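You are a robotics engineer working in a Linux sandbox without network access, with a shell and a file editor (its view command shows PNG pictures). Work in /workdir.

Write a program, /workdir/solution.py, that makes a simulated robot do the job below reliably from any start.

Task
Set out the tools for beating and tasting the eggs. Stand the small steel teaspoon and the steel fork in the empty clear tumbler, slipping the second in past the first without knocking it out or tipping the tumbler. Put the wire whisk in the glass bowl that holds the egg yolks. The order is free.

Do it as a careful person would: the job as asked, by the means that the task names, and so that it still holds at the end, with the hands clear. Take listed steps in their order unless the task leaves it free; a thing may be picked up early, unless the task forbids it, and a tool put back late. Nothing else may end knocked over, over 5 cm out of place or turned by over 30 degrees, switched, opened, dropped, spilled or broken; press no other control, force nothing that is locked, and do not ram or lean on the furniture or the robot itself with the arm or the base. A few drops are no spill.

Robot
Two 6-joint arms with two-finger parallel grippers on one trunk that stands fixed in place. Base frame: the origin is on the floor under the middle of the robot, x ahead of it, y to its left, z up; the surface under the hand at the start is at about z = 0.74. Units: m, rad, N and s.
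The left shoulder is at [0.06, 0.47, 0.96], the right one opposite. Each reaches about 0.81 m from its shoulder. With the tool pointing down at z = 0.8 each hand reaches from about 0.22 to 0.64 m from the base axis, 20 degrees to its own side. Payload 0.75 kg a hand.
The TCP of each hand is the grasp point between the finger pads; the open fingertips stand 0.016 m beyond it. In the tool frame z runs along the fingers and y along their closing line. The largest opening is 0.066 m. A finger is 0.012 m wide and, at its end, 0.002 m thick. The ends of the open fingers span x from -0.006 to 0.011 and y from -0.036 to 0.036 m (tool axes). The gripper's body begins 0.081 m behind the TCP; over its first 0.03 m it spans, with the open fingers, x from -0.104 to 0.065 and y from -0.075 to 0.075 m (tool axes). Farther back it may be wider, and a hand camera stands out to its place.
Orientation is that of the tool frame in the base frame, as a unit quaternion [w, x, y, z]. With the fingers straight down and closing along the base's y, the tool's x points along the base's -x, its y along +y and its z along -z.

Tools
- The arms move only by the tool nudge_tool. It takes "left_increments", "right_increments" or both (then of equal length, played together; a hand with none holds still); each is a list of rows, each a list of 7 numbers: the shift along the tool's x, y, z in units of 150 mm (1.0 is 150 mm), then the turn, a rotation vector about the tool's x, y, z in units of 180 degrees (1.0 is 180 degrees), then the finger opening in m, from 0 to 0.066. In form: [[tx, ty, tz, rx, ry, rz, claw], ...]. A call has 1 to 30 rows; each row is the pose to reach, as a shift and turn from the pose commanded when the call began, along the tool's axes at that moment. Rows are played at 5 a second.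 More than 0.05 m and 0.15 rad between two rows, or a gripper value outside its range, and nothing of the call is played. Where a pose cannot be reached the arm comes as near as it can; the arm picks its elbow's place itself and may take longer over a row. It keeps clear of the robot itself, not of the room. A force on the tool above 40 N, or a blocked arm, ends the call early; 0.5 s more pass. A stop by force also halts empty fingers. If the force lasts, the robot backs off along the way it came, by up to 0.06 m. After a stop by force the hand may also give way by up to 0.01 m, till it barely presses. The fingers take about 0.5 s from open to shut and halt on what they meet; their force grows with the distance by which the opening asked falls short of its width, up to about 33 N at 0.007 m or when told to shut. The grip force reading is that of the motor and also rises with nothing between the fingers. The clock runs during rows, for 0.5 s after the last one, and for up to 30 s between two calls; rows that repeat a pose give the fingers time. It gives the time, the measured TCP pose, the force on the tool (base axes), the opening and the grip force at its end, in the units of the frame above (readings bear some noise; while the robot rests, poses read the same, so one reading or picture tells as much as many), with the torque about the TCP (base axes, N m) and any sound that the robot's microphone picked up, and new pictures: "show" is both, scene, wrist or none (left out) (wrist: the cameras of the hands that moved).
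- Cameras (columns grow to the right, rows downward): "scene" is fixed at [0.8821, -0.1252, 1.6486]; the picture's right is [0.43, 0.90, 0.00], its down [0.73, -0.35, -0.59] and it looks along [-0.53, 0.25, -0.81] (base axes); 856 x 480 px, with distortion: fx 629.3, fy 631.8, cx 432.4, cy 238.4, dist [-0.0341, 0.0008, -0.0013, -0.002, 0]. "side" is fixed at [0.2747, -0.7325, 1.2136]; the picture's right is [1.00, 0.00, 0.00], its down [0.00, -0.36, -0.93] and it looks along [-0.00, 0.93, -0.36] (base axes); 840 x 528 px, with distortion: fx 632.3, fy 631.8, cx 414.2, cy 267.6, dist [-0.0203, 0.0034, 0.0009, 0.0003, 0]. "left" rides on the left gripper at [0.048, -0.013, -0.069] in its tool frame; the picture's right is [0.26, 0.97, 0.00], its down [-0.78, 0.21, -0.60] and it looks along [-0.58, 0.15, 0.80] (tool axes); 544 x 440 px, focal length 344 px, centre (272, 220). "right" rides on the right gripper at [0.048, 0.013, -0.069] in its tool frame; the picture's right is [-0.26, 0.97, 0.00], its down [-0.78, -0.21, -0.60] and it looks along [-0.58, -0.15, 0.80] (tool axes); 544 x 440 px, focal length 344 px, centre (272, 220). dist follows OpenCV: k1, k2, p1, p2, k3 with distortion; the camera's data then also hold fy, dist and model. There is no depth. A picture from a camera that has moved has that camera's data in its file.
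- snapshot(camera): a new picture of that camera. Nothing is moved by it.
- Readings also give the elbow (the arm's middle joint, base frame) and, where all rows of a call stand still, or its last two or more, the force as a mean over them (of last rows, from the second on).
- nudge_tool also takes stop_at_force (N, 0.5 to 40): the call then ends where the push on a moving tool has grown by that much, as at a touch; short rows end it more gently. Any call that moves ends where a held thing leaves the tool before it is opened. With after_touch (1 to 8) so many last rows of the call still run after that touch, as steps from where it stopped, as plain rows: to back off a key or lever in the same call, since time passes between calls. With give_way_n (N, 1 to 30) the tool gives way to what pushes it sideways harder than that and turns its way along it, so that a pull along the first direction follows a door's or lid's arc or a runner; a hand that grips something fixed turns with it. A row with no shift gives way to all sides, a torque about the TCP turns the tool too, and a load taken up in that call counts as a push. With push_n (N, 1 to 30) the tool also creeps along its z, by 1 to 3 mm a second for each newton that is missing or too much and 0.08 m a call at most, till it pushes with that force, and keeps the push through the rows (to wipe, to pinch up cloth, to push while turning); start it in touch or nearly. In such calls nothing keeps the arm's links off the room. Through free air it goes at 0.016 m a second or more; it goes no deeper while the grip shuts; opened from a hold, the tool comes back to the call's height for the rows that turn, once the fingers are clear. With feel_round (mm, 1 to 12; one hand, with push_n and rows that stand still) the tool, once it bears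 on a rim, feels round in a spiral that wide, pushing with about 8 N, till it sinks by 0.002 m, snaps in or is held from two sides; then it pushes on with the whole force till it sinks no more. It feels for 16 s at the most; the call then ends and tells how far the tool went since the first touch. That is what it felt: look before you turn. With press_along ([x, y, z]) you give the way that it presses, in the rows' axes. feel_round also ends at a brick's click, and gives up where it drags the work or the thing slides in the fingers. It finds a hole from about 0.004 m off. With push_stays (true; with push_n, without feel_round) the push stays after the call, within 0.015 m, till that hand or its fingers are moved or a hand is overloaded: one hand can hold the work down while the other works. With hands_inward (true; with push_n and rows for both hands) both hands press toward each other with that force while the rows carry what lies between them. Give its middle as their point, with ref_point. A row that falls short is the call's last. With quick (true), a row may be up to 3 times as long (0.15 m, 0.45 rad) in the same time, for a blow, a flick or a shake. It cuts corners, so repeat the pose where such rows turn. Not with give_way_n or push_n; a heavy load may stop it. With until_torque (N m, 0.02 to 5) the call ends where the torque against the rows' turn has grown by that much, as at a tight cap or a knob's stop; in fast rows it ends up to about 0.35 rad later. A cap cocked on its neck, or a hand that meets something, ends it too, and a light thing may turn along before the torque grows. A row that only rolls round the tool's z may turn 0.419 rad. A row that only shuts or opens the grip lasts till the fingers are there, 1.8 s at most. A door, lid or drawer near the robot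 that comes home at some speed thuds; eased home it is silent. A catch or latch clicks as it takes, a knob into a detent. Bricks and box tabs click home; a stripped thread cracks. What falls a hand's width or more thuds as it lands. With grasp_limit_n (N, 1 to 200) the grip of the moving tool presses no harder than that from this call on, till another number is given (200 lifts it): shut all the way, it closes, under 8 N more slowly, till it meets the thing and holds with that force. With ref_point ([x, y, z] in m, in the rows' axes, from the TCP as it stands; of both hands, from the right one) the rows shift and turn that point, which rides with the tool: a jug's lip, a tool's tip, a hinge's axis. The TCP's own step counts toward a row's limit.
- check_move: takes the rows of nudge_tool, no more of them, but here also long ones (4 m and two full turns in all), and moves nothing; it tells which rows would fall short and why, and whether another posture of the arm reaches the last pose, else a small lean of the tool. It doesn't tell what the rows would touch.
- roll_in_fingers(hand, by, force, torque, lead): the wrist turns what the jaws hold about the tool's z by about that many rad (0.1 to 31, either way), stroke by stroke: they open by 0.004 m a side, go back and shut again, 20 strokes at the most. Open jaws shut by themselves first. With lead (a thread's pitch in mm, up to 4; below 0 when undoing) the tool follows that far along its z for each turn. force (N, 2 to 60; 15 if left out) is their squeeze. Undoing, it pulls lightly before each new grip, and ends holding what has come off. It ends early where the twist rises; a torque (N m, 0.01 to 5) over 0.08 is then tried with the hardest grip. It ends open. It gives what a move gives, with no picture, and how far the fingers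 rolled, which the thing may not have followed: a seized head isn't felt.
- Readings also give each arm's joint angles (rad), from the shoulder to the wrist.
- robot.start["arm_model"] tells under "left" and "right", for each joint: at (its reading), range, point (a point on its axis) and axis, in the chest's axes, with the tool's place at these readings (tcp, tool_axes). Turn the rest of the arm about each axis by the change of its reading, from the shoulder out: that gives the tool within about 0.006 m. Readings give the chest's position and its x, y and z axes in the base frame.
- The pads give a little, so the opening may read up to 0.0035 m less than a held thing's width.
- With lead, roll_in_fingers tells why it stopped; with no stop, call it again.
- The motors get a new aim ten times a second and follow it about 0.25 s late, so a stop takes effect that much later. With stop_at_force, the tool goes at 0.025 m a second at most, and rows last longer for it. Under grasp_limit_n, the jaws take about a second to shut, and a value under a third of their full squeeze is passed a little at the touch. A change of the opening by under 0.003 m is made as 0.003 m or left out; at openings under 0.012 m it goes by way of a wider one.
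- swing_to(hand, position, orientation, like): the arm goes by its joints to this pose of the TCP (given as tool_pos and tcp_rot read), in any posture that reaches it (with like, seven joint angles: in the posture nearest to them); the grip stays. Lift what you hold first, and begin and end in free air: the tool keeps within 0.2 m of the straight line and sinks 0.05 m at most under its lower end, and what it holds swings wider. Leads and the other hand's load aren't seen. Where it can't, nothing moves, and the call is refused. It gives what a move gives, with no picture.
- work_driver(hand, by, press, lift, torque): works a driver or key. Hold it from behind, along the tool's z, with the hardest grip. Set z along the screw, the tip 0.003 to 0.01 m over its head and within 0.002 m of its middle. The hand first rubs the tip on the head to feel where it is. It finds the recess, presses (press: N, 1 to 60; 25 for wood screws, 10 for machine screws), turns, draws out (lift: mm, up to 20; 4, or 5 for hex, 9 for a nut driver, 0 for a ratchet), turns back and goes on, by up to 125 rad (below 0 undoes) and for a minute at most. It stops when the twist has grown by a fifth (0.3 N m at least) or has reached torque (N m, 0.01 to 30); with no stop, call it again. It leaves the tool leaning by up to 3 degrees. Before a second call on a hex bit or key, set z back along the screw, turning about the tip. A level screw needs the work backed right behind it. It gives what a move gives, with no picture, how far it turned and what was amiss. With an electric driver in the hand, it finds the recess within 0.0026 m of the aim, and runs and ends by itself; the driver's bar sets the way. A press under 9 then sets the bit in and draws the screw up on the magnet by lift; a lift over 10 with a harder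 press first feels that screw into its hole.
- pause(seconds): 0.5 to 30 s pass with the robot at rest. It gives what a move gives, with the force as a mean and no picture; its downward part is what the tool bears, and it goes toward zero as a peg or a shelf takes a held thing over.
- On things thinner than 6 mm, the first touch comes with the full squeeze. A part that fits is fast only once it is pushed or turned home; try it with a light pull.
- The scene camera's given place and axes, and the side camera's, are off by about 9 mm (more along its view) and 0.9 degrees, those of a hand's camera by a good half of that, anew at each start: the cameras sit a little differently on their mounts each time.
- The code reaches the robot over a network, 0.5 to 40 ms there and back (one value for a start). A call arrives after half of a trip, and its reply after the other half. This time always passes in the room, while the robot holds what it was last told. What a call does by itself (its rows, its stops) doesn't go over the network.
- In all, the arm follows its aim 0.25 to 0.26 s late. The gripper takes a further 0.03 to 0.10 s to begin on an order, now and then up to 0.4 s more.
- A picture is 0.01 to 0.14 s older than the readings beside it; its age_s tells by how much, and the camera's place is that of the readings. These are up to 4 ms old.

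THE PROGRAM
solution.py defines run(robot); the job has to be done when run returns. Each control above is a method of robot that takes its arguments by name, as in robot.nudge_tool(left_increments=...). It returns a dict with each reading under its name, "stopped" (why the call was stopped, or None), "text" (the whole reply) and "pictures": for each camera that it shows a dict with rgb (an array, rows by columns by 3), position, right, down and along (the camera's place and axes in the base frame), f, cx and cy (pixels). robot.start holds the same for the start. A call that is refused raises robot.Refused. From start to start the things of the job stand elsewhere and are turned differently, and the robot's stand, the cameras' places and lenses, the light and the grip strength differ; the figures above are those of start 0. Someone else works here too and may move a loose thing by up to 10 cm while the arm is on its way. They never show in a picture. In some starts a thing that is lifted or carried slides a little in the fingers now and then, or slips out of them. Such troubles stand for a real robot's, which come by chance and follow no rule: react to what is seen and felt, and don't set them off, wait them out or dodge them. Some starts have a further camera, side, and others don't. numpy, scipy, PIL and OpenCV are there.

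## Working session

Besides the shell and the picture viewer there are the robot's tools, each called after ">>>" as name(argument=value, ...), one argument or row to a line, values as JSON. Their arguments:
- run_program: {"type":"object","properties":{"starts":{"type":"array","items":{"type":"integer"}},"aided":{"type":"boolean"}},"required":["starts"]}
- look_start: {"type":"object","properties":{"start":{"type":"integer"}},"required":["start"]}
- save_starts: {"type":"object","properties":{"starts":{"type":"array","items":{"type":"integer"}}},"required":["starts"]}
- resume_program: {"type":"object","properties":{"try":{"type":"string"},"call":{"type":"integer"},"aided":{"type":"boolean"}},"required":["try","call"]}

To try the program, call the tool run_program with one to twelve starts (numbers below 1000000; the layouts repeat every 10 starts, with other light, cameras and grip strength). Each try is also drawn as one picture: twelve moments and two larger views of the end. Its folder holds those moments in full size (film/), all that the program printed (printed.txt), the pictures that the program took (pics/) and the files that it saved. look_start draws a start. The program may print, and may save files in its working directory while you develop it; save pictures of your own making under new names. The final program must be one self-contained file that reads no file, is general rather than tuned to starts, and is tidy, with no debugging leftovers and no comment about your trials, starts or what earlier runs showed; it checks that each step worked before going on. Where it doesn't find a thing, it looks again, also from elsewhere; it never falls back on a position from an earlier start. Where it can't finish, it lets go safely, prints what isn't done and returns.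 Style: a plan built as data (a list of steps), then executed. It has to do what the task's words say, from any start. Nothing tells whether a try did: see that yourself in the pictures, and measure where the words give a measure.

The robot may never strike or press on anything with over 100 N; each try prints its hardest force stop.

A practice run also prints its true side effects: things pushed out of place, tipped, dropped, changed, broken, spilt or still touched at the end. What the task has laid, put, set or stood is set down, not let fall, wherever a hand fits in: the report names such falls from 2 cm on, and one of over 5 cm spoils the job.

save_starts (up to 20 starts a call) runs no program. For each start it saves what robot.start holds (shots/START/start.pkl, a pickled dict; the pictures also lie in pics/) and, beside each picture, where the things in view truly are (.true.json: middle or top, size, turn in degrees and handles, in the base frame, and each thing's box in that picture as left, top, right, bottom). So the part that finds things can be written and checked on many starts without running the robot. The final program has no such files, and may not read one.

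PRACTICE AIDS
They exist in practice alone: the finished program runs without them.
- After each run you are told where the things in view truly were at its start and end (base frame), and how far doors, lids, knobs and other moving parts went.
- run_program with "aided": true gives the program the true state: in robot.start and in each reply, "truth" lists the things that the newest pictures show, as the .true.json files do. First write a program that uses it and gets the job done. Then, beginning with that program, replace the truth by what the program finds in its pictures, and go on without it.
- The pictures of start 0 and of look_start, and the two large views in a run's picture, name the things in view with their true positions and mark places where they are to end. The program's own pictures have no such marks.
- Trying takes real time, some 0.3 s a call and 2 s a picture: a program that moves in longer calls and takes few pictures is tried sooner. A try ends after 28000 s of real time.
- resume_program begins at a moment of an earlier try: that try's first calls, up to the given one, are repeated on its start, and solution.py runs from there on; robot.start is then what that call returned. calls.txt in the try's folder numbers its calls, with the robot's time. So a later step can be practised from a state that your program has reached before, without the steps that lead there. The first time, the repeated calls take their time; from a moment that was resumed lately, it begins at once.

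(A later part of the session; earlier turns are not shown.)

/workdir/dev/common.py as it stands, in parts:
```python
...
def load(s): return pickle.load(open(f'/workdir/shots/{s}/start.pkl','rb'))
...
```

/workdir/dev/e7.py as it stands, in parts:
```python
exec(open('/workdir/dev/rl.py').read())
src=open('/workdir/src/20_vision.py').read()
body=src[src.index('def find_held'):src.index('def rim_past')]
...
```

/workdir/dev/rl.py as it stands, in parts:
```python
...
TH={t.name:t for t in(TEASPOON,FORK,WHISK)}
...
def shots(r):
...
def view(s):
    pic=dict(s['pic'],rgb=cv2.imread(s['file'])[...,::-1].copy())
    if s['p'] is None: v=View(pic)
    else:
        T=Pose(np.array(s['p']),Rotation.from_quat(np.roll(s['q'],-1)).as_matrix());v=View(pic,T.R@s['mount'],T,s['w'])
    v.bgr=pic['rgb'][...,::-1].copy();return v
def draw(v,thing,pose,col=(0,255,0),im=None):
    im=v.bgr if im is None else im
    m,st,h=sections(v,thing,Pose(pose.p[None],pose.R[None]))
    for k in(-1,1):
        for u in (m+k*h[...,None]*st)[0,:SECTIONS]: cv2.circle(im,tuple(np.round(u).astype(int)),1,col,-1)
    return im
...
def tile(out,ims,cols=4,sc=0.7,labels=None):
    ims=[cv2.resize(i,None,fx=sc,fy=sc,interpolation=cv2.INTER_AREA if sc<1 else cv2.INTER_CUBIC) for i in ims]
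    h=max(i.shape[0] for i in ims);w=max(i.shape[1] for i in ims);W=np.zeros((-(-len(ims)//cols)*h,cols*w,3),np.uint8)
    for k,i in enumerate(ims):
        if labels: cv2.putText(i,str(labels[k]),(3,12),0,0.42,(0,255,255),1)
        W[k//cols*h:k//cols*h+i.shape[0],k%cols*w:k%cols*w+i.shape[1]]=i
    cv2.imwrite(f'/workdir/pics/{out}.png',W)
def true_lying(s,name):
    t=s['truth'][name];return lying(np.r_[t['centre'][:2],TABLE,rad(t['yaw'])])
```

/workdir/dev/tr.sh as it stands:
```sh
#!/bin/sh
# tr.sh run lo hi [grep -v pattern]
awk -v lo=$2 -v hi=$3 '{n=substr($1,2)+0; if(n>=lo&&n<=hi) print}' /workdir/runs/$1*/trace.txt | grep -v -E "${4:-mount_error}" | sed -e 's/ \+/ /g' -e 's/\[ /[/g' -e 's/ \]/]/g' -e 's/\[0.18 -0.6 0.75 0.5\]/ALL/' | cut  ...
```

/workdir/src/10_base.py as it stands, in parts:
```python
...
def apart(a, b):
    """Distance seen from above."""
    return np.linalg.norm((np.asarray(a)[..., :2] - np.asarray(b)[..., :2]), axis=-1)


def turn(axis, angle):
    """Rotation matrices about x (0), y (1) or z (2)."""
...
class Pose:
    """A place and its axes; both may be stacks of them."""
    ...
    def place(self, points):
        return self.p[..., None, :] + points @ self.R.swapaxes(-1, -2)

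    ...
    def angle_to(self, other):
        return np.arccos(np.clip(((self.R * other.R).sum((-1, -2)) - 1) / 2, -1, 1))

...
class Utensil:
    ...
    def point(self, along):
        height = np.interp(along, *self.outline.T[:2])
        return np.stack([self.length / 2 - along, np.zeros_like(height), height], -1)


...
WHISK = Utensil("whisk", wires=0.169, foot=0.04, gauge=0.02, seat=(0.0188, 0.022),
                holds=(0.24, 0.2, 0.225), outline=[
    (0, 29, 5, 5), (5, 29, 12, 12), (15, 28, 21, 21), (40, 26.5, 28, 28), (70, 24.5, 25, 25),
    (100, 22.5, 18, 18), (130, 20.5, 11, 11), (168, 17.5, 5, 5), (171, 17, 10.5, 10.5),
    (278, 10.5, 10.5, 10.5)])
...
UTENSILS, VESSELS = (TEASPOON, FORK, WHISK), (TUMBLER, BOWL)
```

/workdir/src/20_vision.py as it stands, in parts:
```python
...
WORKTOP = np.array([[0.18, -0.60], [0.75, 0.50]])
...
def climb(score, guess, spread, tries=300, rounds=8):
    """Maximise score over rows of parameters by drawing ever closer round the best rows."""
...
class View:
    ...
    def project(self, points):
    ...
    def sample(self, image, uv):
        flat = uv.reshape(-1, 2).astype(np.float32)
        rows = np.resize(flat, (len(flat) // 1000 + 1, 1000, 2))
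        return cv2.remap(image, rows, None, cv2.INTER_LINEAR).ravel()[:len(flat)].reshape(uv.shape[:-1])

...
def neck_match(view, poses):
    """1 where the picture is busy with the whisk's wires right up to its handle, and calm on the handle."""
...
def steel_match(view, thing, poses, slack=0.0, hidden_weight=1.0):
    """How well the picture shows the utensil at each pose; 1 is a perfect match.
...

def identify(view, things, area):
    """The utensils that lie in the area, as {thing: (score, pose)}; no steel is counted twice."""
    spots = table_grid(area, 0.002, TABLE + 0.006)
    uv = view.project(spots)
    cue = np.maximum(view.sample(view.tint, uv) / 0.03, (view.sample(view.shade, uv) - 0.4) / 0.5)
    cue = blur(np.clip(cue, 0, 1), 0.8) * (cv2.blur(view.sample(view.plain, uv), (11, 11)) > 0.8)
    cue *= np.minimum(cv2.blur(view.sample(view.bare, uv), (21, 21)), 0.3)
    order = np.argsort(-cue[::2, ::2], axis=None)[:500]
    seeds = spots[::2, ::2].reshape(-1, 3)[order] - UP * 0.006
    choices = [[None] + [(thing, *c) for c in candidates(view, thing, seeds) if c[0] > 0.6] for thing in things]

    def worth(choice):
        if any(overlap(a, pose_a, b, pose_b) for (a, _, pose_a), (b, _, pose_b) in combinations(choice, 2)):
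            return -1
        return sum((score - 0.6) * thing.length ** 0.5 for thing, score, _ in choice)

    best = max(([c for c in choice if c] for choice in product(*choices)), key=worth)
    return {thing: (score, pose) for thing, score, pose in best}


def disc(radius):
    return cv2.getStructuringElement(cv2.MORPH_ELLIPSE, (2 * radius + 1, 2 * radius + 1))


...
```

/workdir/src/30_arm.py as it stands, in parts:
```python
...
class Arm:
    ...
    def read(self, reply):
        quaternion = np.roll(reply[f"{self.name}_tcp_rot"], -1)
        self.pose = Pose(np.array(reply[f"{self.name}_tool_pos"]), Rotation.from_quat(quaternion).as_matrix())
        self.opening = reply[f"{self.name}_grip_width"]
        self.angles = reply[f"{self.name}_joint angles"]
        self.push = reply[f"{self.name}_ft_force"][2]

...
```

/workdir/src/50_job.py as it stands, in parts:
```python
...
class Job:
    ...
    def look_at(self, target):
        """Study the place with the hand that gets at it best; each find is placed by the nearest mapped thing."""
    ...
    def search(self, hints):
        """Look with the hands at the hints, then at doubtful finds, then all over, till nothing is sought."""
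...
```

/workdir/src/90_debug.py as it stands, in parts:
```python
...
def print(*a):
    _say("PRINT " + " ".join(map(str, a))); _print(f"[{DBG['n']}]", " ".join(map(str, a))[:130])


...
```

```bash
cd /workdir; sh dev/tr.sh 026_start52 300 480 'refit|mount|steer|find_vessel|identify|travel|look_at|align|survey' | cut -c1-170 | grep -v "^\[[0-9]* [0-9]*s\] *$" | head -75; grep -E "look_at|identify|attempt" runs/026_start54/trace.txt | head -24 | cut -c1-230
```

```text
[308 514s] left.touch_down p=[0.314 -0.147 0.754] lag=[-0. 3. 4.] w=0.0448 F=[-4.3, 8.8, 7.3] (0.756, 0.016)
[309 514s] PRINT whisk: the whisk is not between the fingers
[309 514s] attempt(whisk, bowl of yolks)
[315 534s] direct(whisk, bowl of yolks, <[0.329 -0.255 0.74] yaw-79 sl0>) -> (0.432, G(left whisk s=0.240 a=32 r=0 k=10)) [0.1s]
[315 534s] stopover(whisk, bowl of yolks, ((0.997, G(right whisk s=0.200 a=12 r=0 k=0)), () -> (0.581, G(right whisk s=0.200 a=25 r=0 k=0), <[0.33 -0.25 0.74] yaw-75 sl0>
[315 534s] direct(whisk, bowl of yolks, <[0.33 -0.25 0.74] yaw-75 sl0>) -> (0.581, G(left whisk s=0.240 a=32 r=0 k=0)) [0.1s]
[315 534s] grasp(G(right whisk s=0.200 a=25 r=0 k=0))
[335 554s] right.touch_down p=[0.316 -0.187 0.762] lag=[-2. -5. 4.] w=0.0448 F=[-5.4, -9.0, 5.1] (0.757, 0.016)
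[336 555s] held_at(G(right whisk s=0.200 a=25 r=0 k=0), <[0.332 -0.252 0.744] yaw-76 sl) -> G(right whisk s=0.199 a=24 r=0 k=0) [0.0s]
[337 557s] right.set_fingers p=[0.316 -0.187 0.762] lag=[-2. -4. 4.] w=0.0192 F=[-3.2, -5.4, 2.4] (0.000, 0.000)
[338 558s] TRUE whisk [0.328, -0.251, 0.824] yaw -76.0 tilt 2
[338 558s] set_down(<[0.33 -0.25 0.74] yaw-75 sl0>)
[339 560s] TRUE whisk [0.328, -0.247, 0.829] yaw -76.0 tilt 1
[340 561s] TRUE whisk [0.328, -0.246, 0.816] yaw -76.0 tilt 1
[341 562s] TRUE whisk [0.327, -0.247, 0.804] yaw -76.0 tilt 1
[342 562s] TRUE whisk [0.327, -0.248, 0.79] yaw -75.0 tilt 1
[343 564s] TRUE whisk [0.328, -0.246, 0.778] yaw -75.0 tilt 1
[344 564s] TRUE whisk [0.329, -0.246, 0.775] yaw -75.0 tilt 2
[346 566s] TRUE whisk [0.328, -0.246, 0.771] yaw -75.0 tilt 2
[348 567s] TRUE whisk [0.329, -0.246, 0.767] yaw -75.0 tilt 0
[351 569s] right.touch_down p=[0.313 -0.185 0.762] lag=[-1. -2. 4.] w=0.0192 F=[-1.2, -1.6, 1.3] (0.757, 0.035)
[352 571s] right.set_fingers p=[0.313 -0.185 0.762] lag=[-2. -2. 4.] w=0.0451 F=[1.1, 1.2, -0.5] (0.045)
[353 572s] sight(G(left whisk s=0.240 a=32 r=0 k=0), bowl of yolks)
[353 572s] best_entry -> (0.987, E(az-30))
[357 584s] shows_yolks([0.581 0.277 0.828]) -> True [0.0s]
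[357 584s] grasp(G(left whisk s=0.240 a=32 r=0 k=0))
[360 592s] left.set_fingers p=[0.275 -0.082 0.873] lag=[1. 2. 6.] w=0.0451 F=[1.3, -3.2, 4.9] (0.045)
[380 608s] left.touch_down p=[0.302 -0.156 0.755] lag=[1. 4. 4.] w=0.0448 F=[-10.9, 27.2, 9.1] (0.756, 0.016)
[381 609s] held_at(G(left whisk s=0.240 a=32 r=0 k=0), <[0.326 -0.251 0.736] yaw-77 sl-) -> G(left whisk s=0.230 a=31 r=0 k=0) [0.0s]
[382 611s] left.set_fingers p=[0.305 -0.155 0.754] lag=[5. 5. 4.] w=0.0192 F=[-3.6, 11.9, 8.1] (0.000, 0.000)
[383 613s] TRUE whisk [0.321, -0.237, 0.767] yaw -76.0 tilt 0
[383 613s] STOPPED stopped in row 5 (left hand): the held thing left the tool; the commanded pose is now the measured one
[383 613s] PRINT whisk: the left arm was stopped: stopped in row 5 (left hand): the held thing left the tool; the commanded pose is now the measured one
[383 613s] attempt(whisk, bowl of yolks)
[384 614s] left.set_fingers p=[0.299 -0.149 0.789] lag=[0. -0. 0.] w=0.0448 F=[2.7, -6.5, 0.7] (0.045)
[386 617s] left.fix_aim p=[0.292 -0.135 0.855] lag=[-1. 3. 0.] w=0.0448 F=[-6.6, 16.7, 0.8] ()
[391 635s] direct(whisk, bowl of yolks, <[0.32 -0.243 0.74] yaw-77 sl0>) -> (0.506, G(left whisk s=0.240 a=32 r=0 k=0)) [0.1s]
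[391 635s] sight(G(left whisk s=0.240 a=32 r=0 k=0), bowl of yolks)
[391 635s] best_entry -> (1.000, E(az0))
[395 648s] shows_yolks([0.583 0.276 0.834]) -> True [0.0s]
[395 648s] grasp(G(left whisk s=0.240 a=32 r=0 k=0))
[398 655s] left.set_fingers p=[0.276 -0.076 0.87] lag=[0. 4. 3.] w=0.0448 F=[0.1, 0.3, 4.4] (0.045)
[419 672s] left.touch_down p=[0.29 -0.13 0.755] lag=[-1. 3. 4.] w=0.0448 F=[-7.3, 16.6, 8.9] (0.756, 0.016)
[420 673s] held_at(G(left whisk s=0.240 a=32 r=0 k=0), <[0.311 -0.222 0.743] yaw-77 sl3) -> G(left whisk s=0.226 a=28 r=0 k=0) [0.0s]
[421 674s] left.set_fingers p=[0.292 -0.129 0.754] lag=[2. 4. 4.] w=0.0196 F=[-1.2, 4.1, 5.9] (0.000, 0.000)
[422 676s] TRUE whisk [0.314, -0.226, 0.767] yaw -77.0 tilt 0
[422 676s] PRINT whisk: the whisk is not in the left hand
[422 676s] attempt(whisk, bowl of yolks)
[423 678s] left.set_fingers p=[0.288 -0.122 0.791] lag=[-3. 11. -29.] w=0.0451 F=[3.3, -6.1, -8.2] (0.045)
[429 696s] direct(whisk, bowl of yolks, <[0.307 -0.214 0.74] yaw-78 sl0>) -> (0.741, G(left whisk s=0.240 a=22 r=0 k=0)) [0.1s]
[429 696s] sight(G(left whisk s=0.240 a=22 r=0 k=0), bowl of yolks)
[429 696s] best_entry -> (0.994, E(az-20))
[433 708s] shows_yolks([0.58 0.276 0.829]) -> True [0.0s]
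[433 708s] grasp(G(left whisk s=0.240 a=22 r=0 k=0))
[454 730s] left.touch_down p=[0.289 -0.125 0.755] lag=[-1. 3. 4.] w=0.0448 F=[-5.2, 12.2, 6.7] (0.757, 0.016)
[455 731s] held_at(G(left whisk s=0.240 a=22 r=0 k=0), <[0.31 -0.231 0.735] yaw-79 sl-) -> G(left whisk s=0.241 a=23 r=0 k=0) [0.0s]
[456 733s] left.set_fingers p=[0.29 -0.124 0.754] lag=[0. 4. 3.] w=0.0196 F=[-2.2, 10.1, 6.4] (0.000, 0.000)
[457 734s] TRUE whisk [0.308, -0.217, 0.799] yaw -78.0 tilt 1
[457 734s] bring(bowl of yolks)
[458 740s] TRUE whisk [0.514, 0.298, 0.963] yaw -20.0 tilt 29
[460 742s] TRUE whisk [0.513, 0.3, 0.926] yaw -20.0 tilt 28
[462 743s] held_at(G(left whisk s=0.241 a=23 r=0 k=0), <[0.507 0.302 0.901] yaw-20 sl-27>) -> G(left whisk s=0.241 a=25 r=0 k=0) [0.0s]
[462 743s] lower(bowl of yolks)
[464 745s] TRUE whisk [0.517, 0.301, 0.912] yaw -19.0 tilt 25
[465 746s] TRUE whisk [0.517, 0.3, 0.9] yaw -19.0 tilt 24
[468 749s] TRUE whisk [0.517, 0.298, 0.875] yaw -19.0 tilt 25
[469 750s] TRUE whisk [0.52, 0.299, 0.854] yaw -19.0 tilt 25
[470 752s] TRUE whisk [0.524, 0.298, 0.836] yaw -19.0 tilt 26
[471 753s] TRUE whisk [0.539, 0.293, 0.831] yaw -19.0 tilt 24
[471 753s] release(bowl of yolks)
[472 754s] TRUE whisk [0.538, 0.292, 0.827] yaw -21.0 tilt 23
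[472 754s] left.set_fingers p=[0.449 0.324 0.866] lag=[-4. 2. 5.] w=0.0455 F=[-9.5, 4.4, 1.9] (0.045)
[474 758s] left.set_fingers p=[0.452 0.322 0.992] lag=[-2. 0. -10.] w=0.0659 F=[4.4, -1.0, -6.8] (0.066)
[475 759s] find_leaning(whisk, bowl of yolks, [0.583 0.276 0.828], -0.349) -> (0.818, <[0.537 0.278 0.828] yaw-26 sl-20>) [0.3s]
[0 0s] attempt(teaspoon, tumbler)
[5 13s]   identify((teaspoon, fork, whisk), [ 0.18 -0.6   0.75  0.5 ]) -> {teaspoon:(0.918, <[ 0.286 -0.007  0.738] yaw-136 sl0>), fork:(0.870, <[ 0.305 -0.126  0.738] yaw12 sl0>)} [2.5s]
[5 13s]   look_at(<[ 0.306 -0.125  0.74 ] yaw12 sl0>)
[7 22s]    identify((teaspoon, fork, whisk), [ 0.18 -0.6   0.75  0.5 ]) -> {teaspoon:(0.790, <[ 0.295 -0.022  0.742] yaw-136 sl0>), fork:(0.953, <[ 0.317 -0.144  0.74 ] yaw13 sl0>)} [2.1s]
[7 22s]   look_at -> {tumbler:(0.958, <[0.401 0.029 0.832] yaw90 sl0>), teaspoon:(0.790, <[ 0.287 -0.006  0.74 ] yaw-136 sl0>), fork:(0.953, <[ 0.309 -0.128  0.738] yaw13 sl0>)}
[7 22s]   look_at(<[ 0.36 -0.04  0.74] yaw90 sl0>)
[9 28s]    identify((teaspoon, fork, whisk), [ 0.18 -0.6   0.75  0.5 ]) -> {teaspoon:(0.874, <[ 0.29  -0.005  0.742] yaw-138 sl0>), fork:(0.955, <[ 0.311 -0.132  0.745] yaw11 sl0>)} [2.2s]
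[9 28s]   look_at -> {tumbler:(1.000, <[0.401 0.029 0.832] yaw90 sl0>), bowl of yolks:(0.586, <[0.574 0.261 0.825] yaw90 sl0>), teaspoon:(0.874, <[ 0.287 -0.006  0.74 ] yaw-138 sl0>), fork:(0.955, <[ 0.308 -0.132  0.743] yaw11 sl0
[9 28s]   look_at(<[ 0.35 -0.26  0.74] yaw90 sl0>)
[11 33s]    identify((teaspoon, fork, whisk), [ 0.18 -0.6   0.75  0.5 ]) -> {teaspoon:(0.884, <[0.29  0.012 0.744] yaw-139 sl0>), fork:(0.805, <[ 0.313 -0.117  0.744] yaw10 sl0>)} [2.3s]
[11 33s]   look_at -> {tumbler:(1.000, <[0.401 0.029 0.832] yaw90 sl0>), teaspoon:(0.884, <[ 0.287 -0.006  0.74 ] yaw-139 sl0>), fork:(0.805, <[ 0.31  -0.135  0.739] yaw10 sl0>)}
[11 33s]   look_at(<[0.36 0.12 0.74] yaw90 sl0>)
[13 39s]    identify((teaspoon, fork, whisk), [ 0.18 -0.6   0.75  0.5 ]) -> {teaspoon:(0.827, <[ 0.291 -0.01   0.745] yaw-137 sl0>)} [2.1s]
[13 39s]   look_at -> {tumbler:(1.000, <[0.401 0.029 0.832] yaw90 sl0>), teaspoon:(0.827, <[ 0.287 -0.006  0.74 ] yaw-137 sl0>)}
[13 39s]   look_at(<[ 0.3  -0.42  0.74] yaw90 sl0>)
[15 47s]    identify((teaspoon, fork, whisk), [ 0.18 -0.6   0.75  0.5 ]) -> {teaspoon:(0.908, <[0.3   0.08  0.734] yaw-137 sl0>), fork:(0.771, <[ 0.326 -0.086  0.744] yaw11 sl0>)} [2.2s]
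[15 47s]   look_at -> {teaspoon:(0.908, <[0.3   0.08  0.734] yaw-137 sl0>), fork:(0.771, <[ 0.326 -0.086  0.744] yaw11 sl0>)}
[15 47s]   look_at(<[ 0.46 -0.16  0.74] yaw90 sl0>)
[17 53s]    identify((teaspoon, fork, whisk), [ 0.18 -0.6   0.75  0.5 ]) -> {teaspoon:(0.791, <[0.283 0.014 0.74 ] yaw-138 sl0>)} [2.3s]
[17 53s]   look_at -> {tumbler:(1.000, <[0.401 0.029 0.832] yaw90 sl0>), teaspoon:(0.791, <[ 0.287 -0.006  0.74 ] yaw-138 sl0>)}
[17 53s]   look_at(<[ 0.29 -0.1   0.74] yaw90 sl0>)
[19 58s]    identify((teaspoon, fork, whisk), [ 0.18 -0.6   0.75  0.5 ]) -> {teaspoon:(0.884, <[ 0.289 -0.01   0.742] yaw-137 sl0>), fork:(0.882, <[ 0.31  -0.132  0.742] yaw11 sl0>)} [2.4s]
[19 58s]   look_at -> {tumbler:(1.000, <[0.401 0.029 0.832] yaw90 sl0>), teaspoon:(0.884, <[ 0.287 -0.006  0.74 ] yaw-137 sl0>), fork:(0.882, <[ 0.308 -0.129  0.74 ] yaw11 sl0>)}
[19 58s]   look_at(<[ 0.46 -0.38  0.74] yaw90 sl0>)
```

```bash
cd /workdir; export OMP_NUM_THREADS=1; grep -E "identify.*whisk:|attempt" runs/026_start54/trace.txt | sed -E 's/identify\(.*(whisk:[^>]*>).*/\1/' | head -20 | cut -c1-120; rm -f pics/m1.png; cat > dev/p4.py <<'E'
exec(open('/workdir/dev/rl.py').read())
r=sys.argv[1];S=shots(r);ims=[];L=[]
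for n in map(int,sys.argv[3:]):
    s=min(S,key=lambda s:abs(s['n']-n));v=view(s);U=TH[sys.argv[2]];P=true_lying(s,U.name)
    def poses(rows): return Pose(P.p+rows[...,:3],turn(2,rows[...,3])@P.R)
    row,b=climb(lambda r:steel_match(v,U,poses(r)),np.zeros(4),[0.015,0.015,0.005,0.05],600,10)
    F=poses(row[None]);im=np.uint8(np.clip(v.bgr*(200/np.percentile(v.bgr,90)),0,255));draw(v,U,Pose(F.p[0],F.R[0]),im=im)
    t=np.uint8(np.clip(v.tint/0.05,0,1)*255);t=np.dstack([np.uint8(v.plain*60),t,t])
    ims+=[im,t];L+=[f"{s['n']} {s['cam']} {b:.2f} neck {neck_match(v,F)[0]:.2f}",'']
tile('m1',ims,4,0.62,L)
E
python3 dev/p4.py 026_start54 whisk 11 15 17 21
```

```text
[0 0s] attempt(teaspoon, tumbler)
[110 190s] attempt(fork, tumbler)
[196 303s] attempt(teaspoon, tumbler)
[200 319s] attempt(whisk, bowl of yolks)
[212 361s]    whisk:(0.655, <[ 0.298 -0.319  0.739] yaw-17 sl0>
[229 405s]    whisk:(0.734, <[ 0.327 -0.331  0.734] yaw-18 sl0>
[231 410s]   whisk:(0.887, <[ 0.319 -0.317  0.746] yaw-17 sl0>
[273 463s]   whisk:(0.832, <[ 0.355 -0.24   0.737] yaw-58 sl0>
```

View /workdir/pics/m1.png

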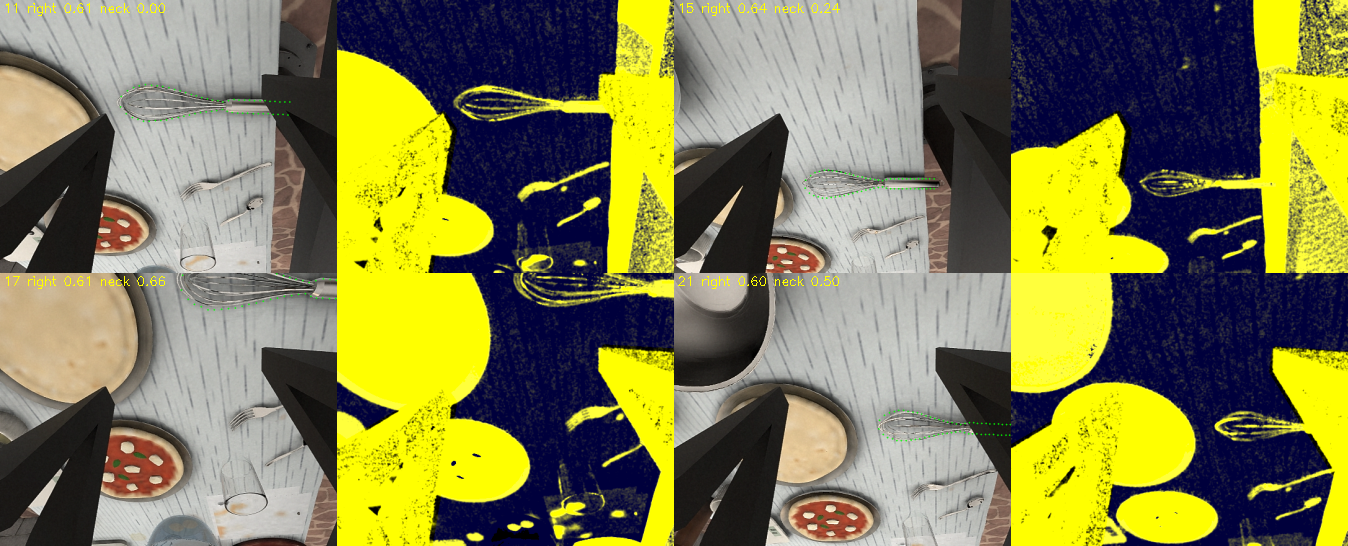

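```bash
cd /workdir; python3 - <<'E'
import glob,re,pickle
for d in sorted(glob.glob('runs/02[3456]*')):
    L=open(d+'/trace.txt').read().splitlines()
    n=0;on=False;w=[]
    for l in L[1:]:
        if re.search(r'\] +(direct|attempt)\(',l): break
        if 'look_at(' in l: n+=1
        if 'identify' in l:
            m=re.search(r'whisk:\(([0-9.]+)',l);w.append(m.group(1)[:4] if m else '-')
    print(d[5:8]+d[-3:].replace('t','_'),n,' '.join(w),end=' | ')
E
```

```text
Traceback (most recent call last):
  File "<stdin>", line 3, in <module>
FileNotFoundError: [Errno 2] No such file or directory: 'runs/023_start36/trace.txt'
```

```bash
cd /workdir; cat > dev/p5.py <<'E'
import glob,re,sys
for f in sorted(glob.glob(f'runs/{sys.argv[1]}*/trace.txt')):
    d=f[:-10];L=open(f).read().splitlines()
    n=0;on=False;w=[]
    for l in L[1:]:
        if re.search(r'\] +(direct|attempt)\(',l): break
        if 'look_at(' in l: n+=1
        if 'identify' in l:
            m=re.search(r'whisk:\(([0-9.]+)',l);w.append(m.group(1)[:4] if m else '-')
    print(d[5:8]+d[-3:].replace('t','_'),n,' '.join(w),end=' | ')
E
python3 dev/p5.py '02[23456]'
```

```text
024_28 0  | 024_29 0  | 024_33 0  | 024_35 0  | 024_36 0  | 024_38 0  | 025_40 0  | 025_41 0  | 025_42 0  | 025_43 0  | 025_44 0  | 025_45 0  | 025_46 0  | 025_47 0  | 025_48 0  | 025_49 0  | 026_40 0  | 026_45 0  | 026_47 0  | 026_50 0  | 026_51 0  | 026_52 0  | 026_54 0  | 026_56 0  | 026_57 0  | 026_59 0  | 
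```

```bash
cd /workdir; sed -i "s/if re.search(r'\\\\] +(direct|attempt)\\\\(',l): break/if re.search(r'\\\\] +(direct|attempt)\\\\(',l) and w: break/" dev/p5.py; grep -n "break" dev/p5.py;  python3 dev/p5.py '02[23456]'
```

```text
6:        if re.search(r'\] +(direct|attempt)\(',l) and w: break
024_28 6 - - 0.65 - - 0.69 0.89 | 024_29 13 - - 0.67 0.69 0.66 0.62 0.69 0.63 - - - - - 0.79 | 024_33 6 - - - - - 0.69 0.85 | 024_35 1 - 0.92 | 024_36 1 - 0.80 | 024_38 6 - - 0.61 - - 0.68 0.84 | 025_40 2 - - 0.93 | 025_41 2 - - 0.80 | 025_42 12 - 0.60 - 0.76 0.67 - 0.69 - - - - - - | 025_43 1 0.68 0.86 | 025_44 12 - - - - - - 0.62 - - - - - 0.73 | 025_45 3 - - 0.68 0.83 | 025_46 1 0.68 0.88 | 025_47 6 - - - - 0.60 0.70 0.84 | 025_48 3 - - 0.77 0.85 | 025_49 9 - - - 0.68 0.82 0.72 - 0.67 - - | 026_40 2 - - 0.93 | 026_45 1 - 0.81 | 026_47 5 - - - 0.73 0.82 0.88 | 026_50 2 0.63 - 0.85 | 026_51 3 - - 0.79 0.71 | 026_52 12 - - 0.69 0.64 - 0.67 - - - - 0.61 - 0.74 | 026_54 11 - - - - - - - - - - - - | 026_56 1 - 0.84 | 026_57 1 0.66 0.83 | 026_59 4 - - 0.65 0.68 0.77 | 
```

```bash
cd /workdir; export OMP_NUM_THREADS=1; cat > dev/w1.py <<'E'
exec(open('/workdir/dev/rl.py').read())
D=[]
for d in sorted(glob.glob('/workdir/runs/02[456]*')):
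    r=os.path.basename(d)
    for s in shots(r):
        if s['cam'] not in('left','right') or not s['stack'] or s['stack'][-1]!='look_at': continue
        t=s['truth'].get('whisk')
        if not t or t['centre'][2]>0.775: continue
        v=view(s);P=true_lying(s,'whisk')
        vis=v.sample(v.clear,v.project(P.place(WHISK.spine[:32]))).mean()
        if vis<0.6: D.append((s,None,vis,0,0));continue
        poses=lambda rows:Pose(P.p+rows[...,:3],turn(2,rows[...,3])@P.R)
        row,b=climb(lambda r:steel_match(v,WHISK,poses(r))-(8*r[:,2])**2,np.zeros(4),[0.018,0.018,0.005,0.05],700,10)
        F=poses(row[None]);D.append((s,Pose(F.p[0],F.R[0]),vis,b,neck_match(v,F)[0]))
pickle.dump([(s,None if P is None else (P.p,P.R),*x) for s,P,*x in D],open('/workdir/data/whisk_looks.pkl','wb'))
A=np.array([d[2:] for d in D if d[1] is not None]);print(len(D),len(A))
for lo,hi in((0.6,0.8),(0.8,0.95),(0.95,1.1)):
    a=A[(A[:,0]>=lo)&(A[:,0]<hi)];print(lo,len(a),'score',np.percentile(a[:,1],[10,25,50,75,90]),'neck',np.percentile(a[:,2],[10,25,50,75,90]))
E
time python3 dev/w1.py; cat > dev/w2.py <<'E'
exec(open('/workdir/dev/rl.py').read())
D=[d for d in pickle.load(open('/workdir/data/whisk_looks.pkl','rb')) if d[1] is not None and d[2]>0.93]
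D.sort(key=lambda d:d[3]);ims=[];L=[]
for s,P,vis,b,nk in D[:24:2]:
    v=view(s);P=Pose(*P);uv=v.project(P.place(WHISK.point(np.array([0,0.28]))));c=uv.mean(0);d=uv[1]-uv[0]
    k=330/np.linalg.norm(d);M=cv2.getRotationMatrix2D(tuple(c),np.degrees(np.arctan2(d[1],d[0])),k);M[:,2]+=[200-c[0],50-c[1]]
    im=np.uint8(np.clip(v.bgr*(200/np.percentile(v.bgr,90)),0,255))
    t=np.uint8(np.clip(v.tint/0.04,0,1)*255);t=np.dstack([np.uint8(v.plain*60),t,t]);draw(v,WHISK,P,(0,0,255),t)
    ims.append(np.vstack([cv2.warpAffine(i,M,(400,100)) for i in(im,t)]));L.append(f"{s['run'][-2:]}:{s['n']} {b:.2f} neck {nk:.2f} len {np.linalg.norm(d):.0f}")
tile('m1',ims,3,1.0,L)
E
rm -f pics/m1.png; python3 dev/w2.py
```

```text
282 173
0.6 32 score [0.452 0.503 0.591 0.739 0.755] neck [0.385 0.489 0.591 0.709 0.756]
0.8 29 score [0.553 0.606 0.761 0.802 0.847] neck [0.265 0.405 0.521 0.661 0.799]
0.95 112 score [0.508 0.656 0.722 0.813 0.87 ] neck [0.    0.128 0.374 0.55  0.665]
real	0m19.807s
user	0m20.800s
sys	0m0.797s
```

View /workdir/pics/m1.png

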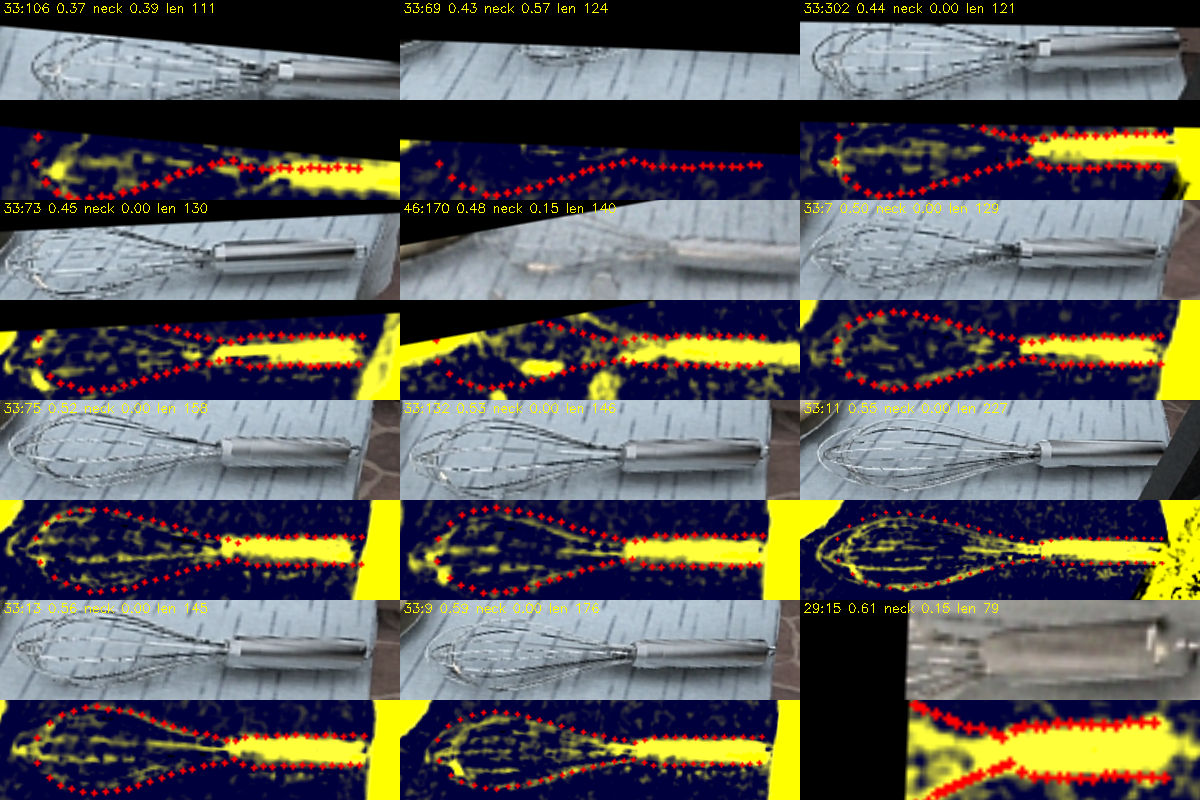

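```bash
cd /workdir; export OMP_NUM_THREADS=1; cat > dev/w3.py <<'E'
exec(open('/workdir/dev/rl.py').read())
import inspect
src=open('/workdir/src/20_vision.py').read();a=src.index('def identify');b=src.index('def disc')
exec(src[a:b].replace('if c[0] > 0.6]','if c[0] > (0.3 if thing is WHISK else 0.6)]').replace('(score - 0.6) *','max(score - 0.6, 0.001 * score) *'))
out=[]
if sys.argv[1]=='scene':
  for d in sorted(glob.glob('/workdir/runs/02[456]*/data.pkl')):
    r=d.split('/')[-2];s=[s for s in shots(r) if s['cam']=='scene' and s['stack']][0];v=view(s)
    f=identify(v,UTENSILS,WORKTOP).get(WHISK);P=true_lying(s,'whisk')
    out.append(f"{r[-2:]} "+('-' if not f else f"{f[0]:.2f} d{1000*apart(f[1].p,P.p):.0f} a{np.degrees(f[1].angle_to(P)):.0f}"))
else:
  D=pickle.load(open('/workdir/data/whisk_looks.pkl','rb'))
  for s,P,vis,b,nk in [d for d in D if d[0]['n']<30 and (d[3]<0.68)][::2]:
    f=identify(view(s),UTENSILS,WORKTOP).get(WHISK);P=true_lying(s,'whisk')
    out.append(f"v{vis:.1f} "+('-' if not f else f"{f[0]:.2f} d{1000*apart(f[1].p,P.p):.0f} a{np.degrees(f[1].angle_to(P)):.0f}"))
print(' | '.join(out))
E
python3 dev/w3.py scene > data/w3a.txt & python3 dev/w3.py hand > data/w3b.txt; wait; cat data/w3a.txt data/w3b.txt
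```

```text
28 0.42 d70 a5 | 29 0.51 d100 a19 | 33 0.52 d8 a1 | 35 0.44 d481 a21 | 36 0.51 d34 a4 | 38 0.43 d307 a168 | 40 0.52 d30 a2 | 41 0.45 d47 a1 | 42 0.48 d76 a3 | 43 0.69 d2 a0 | 44 0.50 d24 a2 | 45 0.42 d253 a88 | 46 0.69 d22 a2 | 47 0.50 d8 a3 | 48 0.47 d50 a0 | 49 0.54 d25 a1 | 40 0.50 d35 a3 | 45 0.47 d154 a178 | 47 0.47 d16 a1 | 50 0.64 d13 a1 | 51 0.57 d30 a3 | 52 0.53 d112 a5 | 54 0.50 d534 a77 | 56 0.42 d609 a91 | 57 0.66 d9 a0 | 59 0.53 d19 a1
v0.3 0.49 d277 a175 | v0.0 0.49 d483 a177 | v0.6 0.70 d31 a3 | v1.0 0.65 d12 a2 | v0.4 0.63 d5 a3 | v0.1 0.51 d677 a59 | v0.4 0.46 d723 a112 | v1.0 0.57 d13 a1 | v1.0 0.56 d26 a3 | v1.0 0.61 d138 a170 | v0.7 0.55 d448 a119 | v0.0 0.46 d167 a160 | v0.4 0.61 d9 a0 | v1.0 0.59 d54 a2 | v0.4 0.57 d10 a2 | v0.7 0.53 d254 a2 | v0.4 0.50 d130 a150 | v0.8 0.61 d8 a3 | v1.0 0.49 d373 a108 | v0.4 - | v0.8 0.46 d109 a150 | v0.5 0.48 d147 a122 | v0.0 0.54 d575 a35 | v0.3 0.45 d715 a29 | v0.8 0.58 d68 a1 | v0.3 0.52 d10 a1 | v0.0 0.44 d167 a164 | v0.7 - | v0.2 0.53 d436 a5 | v1.0 0.64 d11 a1 | v1.0 0.68 d13 a1 | v0.4 0.59 d4 a1 | v0.7 0.55 d168 a173 | v0.7 0.46 d329 a69 | v0.0 0.53 d669 a97 | v0.0 0.51 d334 a120 | v0.8 0.52 d9 a8 | v0.6 0.51 d177 a57 | v0.5 0.51 d145 a49 | v0.0 0.49 d445 a162
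```

```bash
cd /workdir; export OMP_NUM_THREADS=1; for r in 024_start29 026_start52 025_start42; do grep -E "look_at\(|identify" runs/$r/trace.txt | head -14 | sed -E 's/identify.*(whisk:[^>]*>).*/\1/; s/identify.*/-/; s/ [0-9]+s\] */ /' | tr '\n' ' ' | tr -s ' ' | cut -c1-900; echo; done; rm -f pics/m1.png; python3 dev/p4.py 024_start29 whisk 9 11 13 15; cp pics/m1.png pics/m2.png;  python3 dev/p4.py 026_start52 whisk 9 11; python3 -c "
import cv2,numpy as np
cv2.imwrite('/workdir/pics/m1.png',np.vstack([cv2.imread('/workdir/pics/m2.png'),cv2.imread('/workdir/pics/m1.png')]))"
```

```text
[5 - [5 look_at(<[0.275 0.007 0.74 ] yaw161 sl0>) [7 - [7 look_at(<[ 0.36 -0.04 0.74] yaw90 sl0>) [9 whisk:(0.676, <[ 0.292 -0.312 0.739] yaw-83 sl0> [9 look_at(<[ 0.292 -0.312 0.739] yaw-83 sl0>) [11 whisk:(0.696, <[ 0.302 -0.31 0.735] yaw-84 sl0> [11 look_at(<[ 0.35 -0.26 0.74] yaw90 sl0>) [13 whisk:(0.668, <[ 0.303 -0.353 0.736] yaw-82 sl0> [13 look_at(<[0.36 0.12 0.74] yaw90 sl0>) [15 whisk:(0.629, <[ 0.294 -0.312 0.739] yaw95 sl0> [15 look_at(<[ 0.3 -0.42 0.74] yaw90 sl0>) [18 whisk:(0.692, <[ 0.306 -0.321 0.734] yaw-86 sl0> [18 look_at(<[ 0.46 -0.16 0.74] yaw90 sl0>) 

[5 - [5 look_at(<[ 0.36 -0.04 0.74] yaw90 sl0>) [7 - [7 look_at(<[ 0.35 -0.26 0.74] yaw90 sl0>) [9 whisk:(0.698, <[ 0.293 -0.347 0.745] yaw-86 sl0> [9 look_at(<[ 0.276 -0.328 0.746] yaw-86 sl0>) [11 whisk:(0.643, <[ 0.288 -0.342 0.74 ] yaw-85 sl0> [11 look_at(<[0.36 0.12 0.74] yaw90 sl0>) [13 - [13 look_at(<[ 0.3 -0.42 0.74] yaw90 sl0>) [15 whisk:(0.676, <[ 0.282 -0.342 0.737] yaw-85 sl0> [15 look_at(<[ 0.46 -0.16 0.74] yaw90 sl0>) [17 - [17 look_at(<[ 0.29 -0.1 0.74] yaw90 sl0>) 

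[5 - [5 look_at(<[ 0.302 -0.118 0.74 ] yaw104 sl0>) [7 whisk:(0.607, <[ 0.295 -0.339 0.741] yaw-86 sl0> [7 look_at(<[ 0.36 -0.04 0.74] yaw90 sl0>) [9 - [9 look_at(<[ 0.35 -0.26 0.74] yaw90 sl0>) [11 whisk:(0.761, <[ 0.292 -0.342 0.735] yaw-86 sl0> [11 look_at(<[ 0.291 -0.346 0.737] yaw-86 sl0>) [13 whisk:(0.679, <[ 0.29 -0.34 0.731] yaw-86 sl0> [13 look_at(<[0.36 0.12 0.74] yaw90 sl0>) [15 - [15 look_at(<[ 0.3 -0.42 0.74] yaw90 sl0>) [18 whisk:(0.698, <[ 0.286 -0.341 0.733] yaw-85 sl0> [18 look_at(<[ 0.46 -0.16 0.74] yaw90 sl0>) 
```

View /workdir/pics/m1.png

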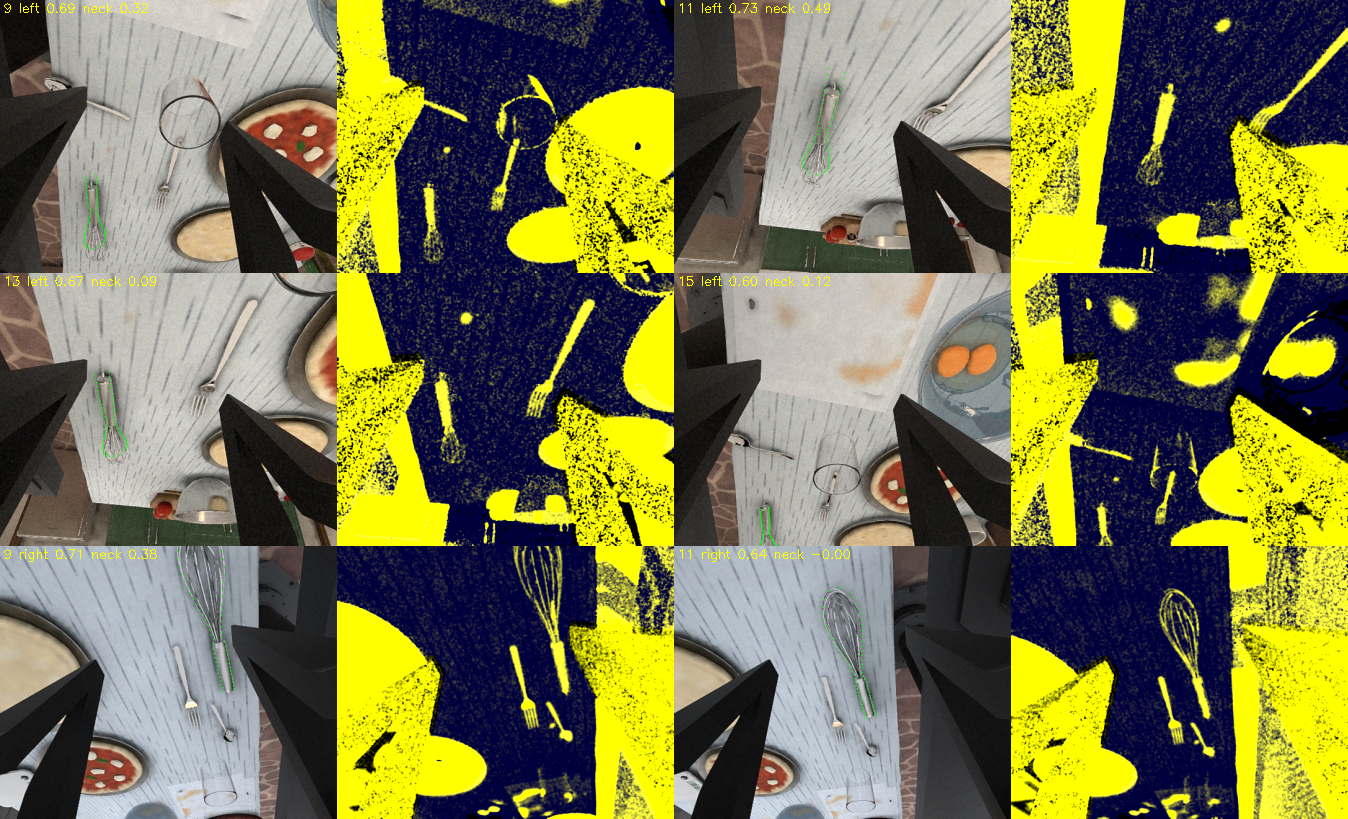

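```bash
cd /workdir; cat > dev/p6.py <<'E'
import glob,re,sys,numpy as np
R={k:([],[]) for k in('teaspoon','fork','whisk')}
for f in sorted(glob.glob(f'runs/{sys.argv[1]}*/trace.txt')):
    T={}
    for l in open(f):
        m=re.search(r'TRUE (\w+) \[(.*?)\] yaw (\S+)',l)
        if m and m.group(3)!='None': T[m.group(1)]=(np.array(eval(m.group(2))),float(m.group(3)))
        if 'identify' in l:
            for k,s,p,y in re.findall(r'(\w+):\(([0-9.]+), <\[(.*?)\] yaw(\S+)',l):
                if k not in T: continue
                p=np.array(p.split(),float);d=np.linalg.norm((p-T[k][0])[:2]);a=abs((float(y)-T[k][1]+180)%360-180)
                ok=d<0.1 and a<25 and T[k][0][2]<0.78
                R[k][0 if ok else 1].append((float(s),f[5:8]+f[-13:-10],l[1:l.index(' ')],round(d*1000),round(a),T[k][0][2]>0.78))
for k,(g,b) in R.items():
    print(k,len(g),len(b),np.percentile([x[0] for x in g],[10,25,50,75]));print('  ',*[f"{x[0]:.2f}:{x[1]}:{x[2]} d{x[3]} a{x[4]}{' in' if x[5] else ''} |" for x in sorted(b)[::-1][:12]])
E
python3 dev/p6.py '02[0-6]'
```

```text
teaspoon 306 50 [0.731   0.79125 0.851   0.90275]
   0.89:025t48:11 d76 a178 | 0.88:025t49:7 d171 a110 | 0.87:024t33:126 d108 a2 | 0.86:026t54:26 d182 a158 | 0.85:024t28:17 d75 a178 | 0.82:024t28:13 d172 a6 | 0.79:024t33:97 d128 a5 | 0.75:025t44:15 d73 a145 | 0.75:025t44:24 d149 a154 | 0.75:024t38:9 d103 a11 | 0.74:025t46:144 d148 a57 in | 0.74:020t25:134 d107 a111 in |
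fork 448 28 [0.731   0.8365  0.908   0.95325]
   0.94:026t59:152 d109 a17 in | 0.84:026t54:26 d169 a95 | 0.80:024t29:29 d57 a175 | 0.73:021t36:699 d200 a133 | 0.72:024t28:13 d149 a2 | 0.72:025t48:11 d196 a159 | 0.69:024t38:94 d104 a132 | 0.69:020t22:30 d140 a6 | 0.68:021t36:751 d114 a27 | 0.68:024t29:27 d51 a180 | 0.68:026t56:172 d331 a91 in | 0.67:025t42:29 d115 a5 |
whisk 336 17 [0.6375  0.68875 0.761   0.84625]
   0.68:020t22:170 d42 a175 | 0.68:020t26:20 d165 a178 | 0.67:020t23:7 d257 a120 | 0.66:024t28:9 d140 a170 | 0.65:025t46:159 d36 a167 | 0.64:024t33:203 d217 a134 | 0.64:026t59:157 d439 a39 | 0.63:024t29:15 d14 a179 | 0.63:021t32:219 d56 a179 | 0.62:020t25:140 d82 a162 | 0.62:026t52:26 d86 a174 | 0.62:020t22:28 d65 a175 |
```

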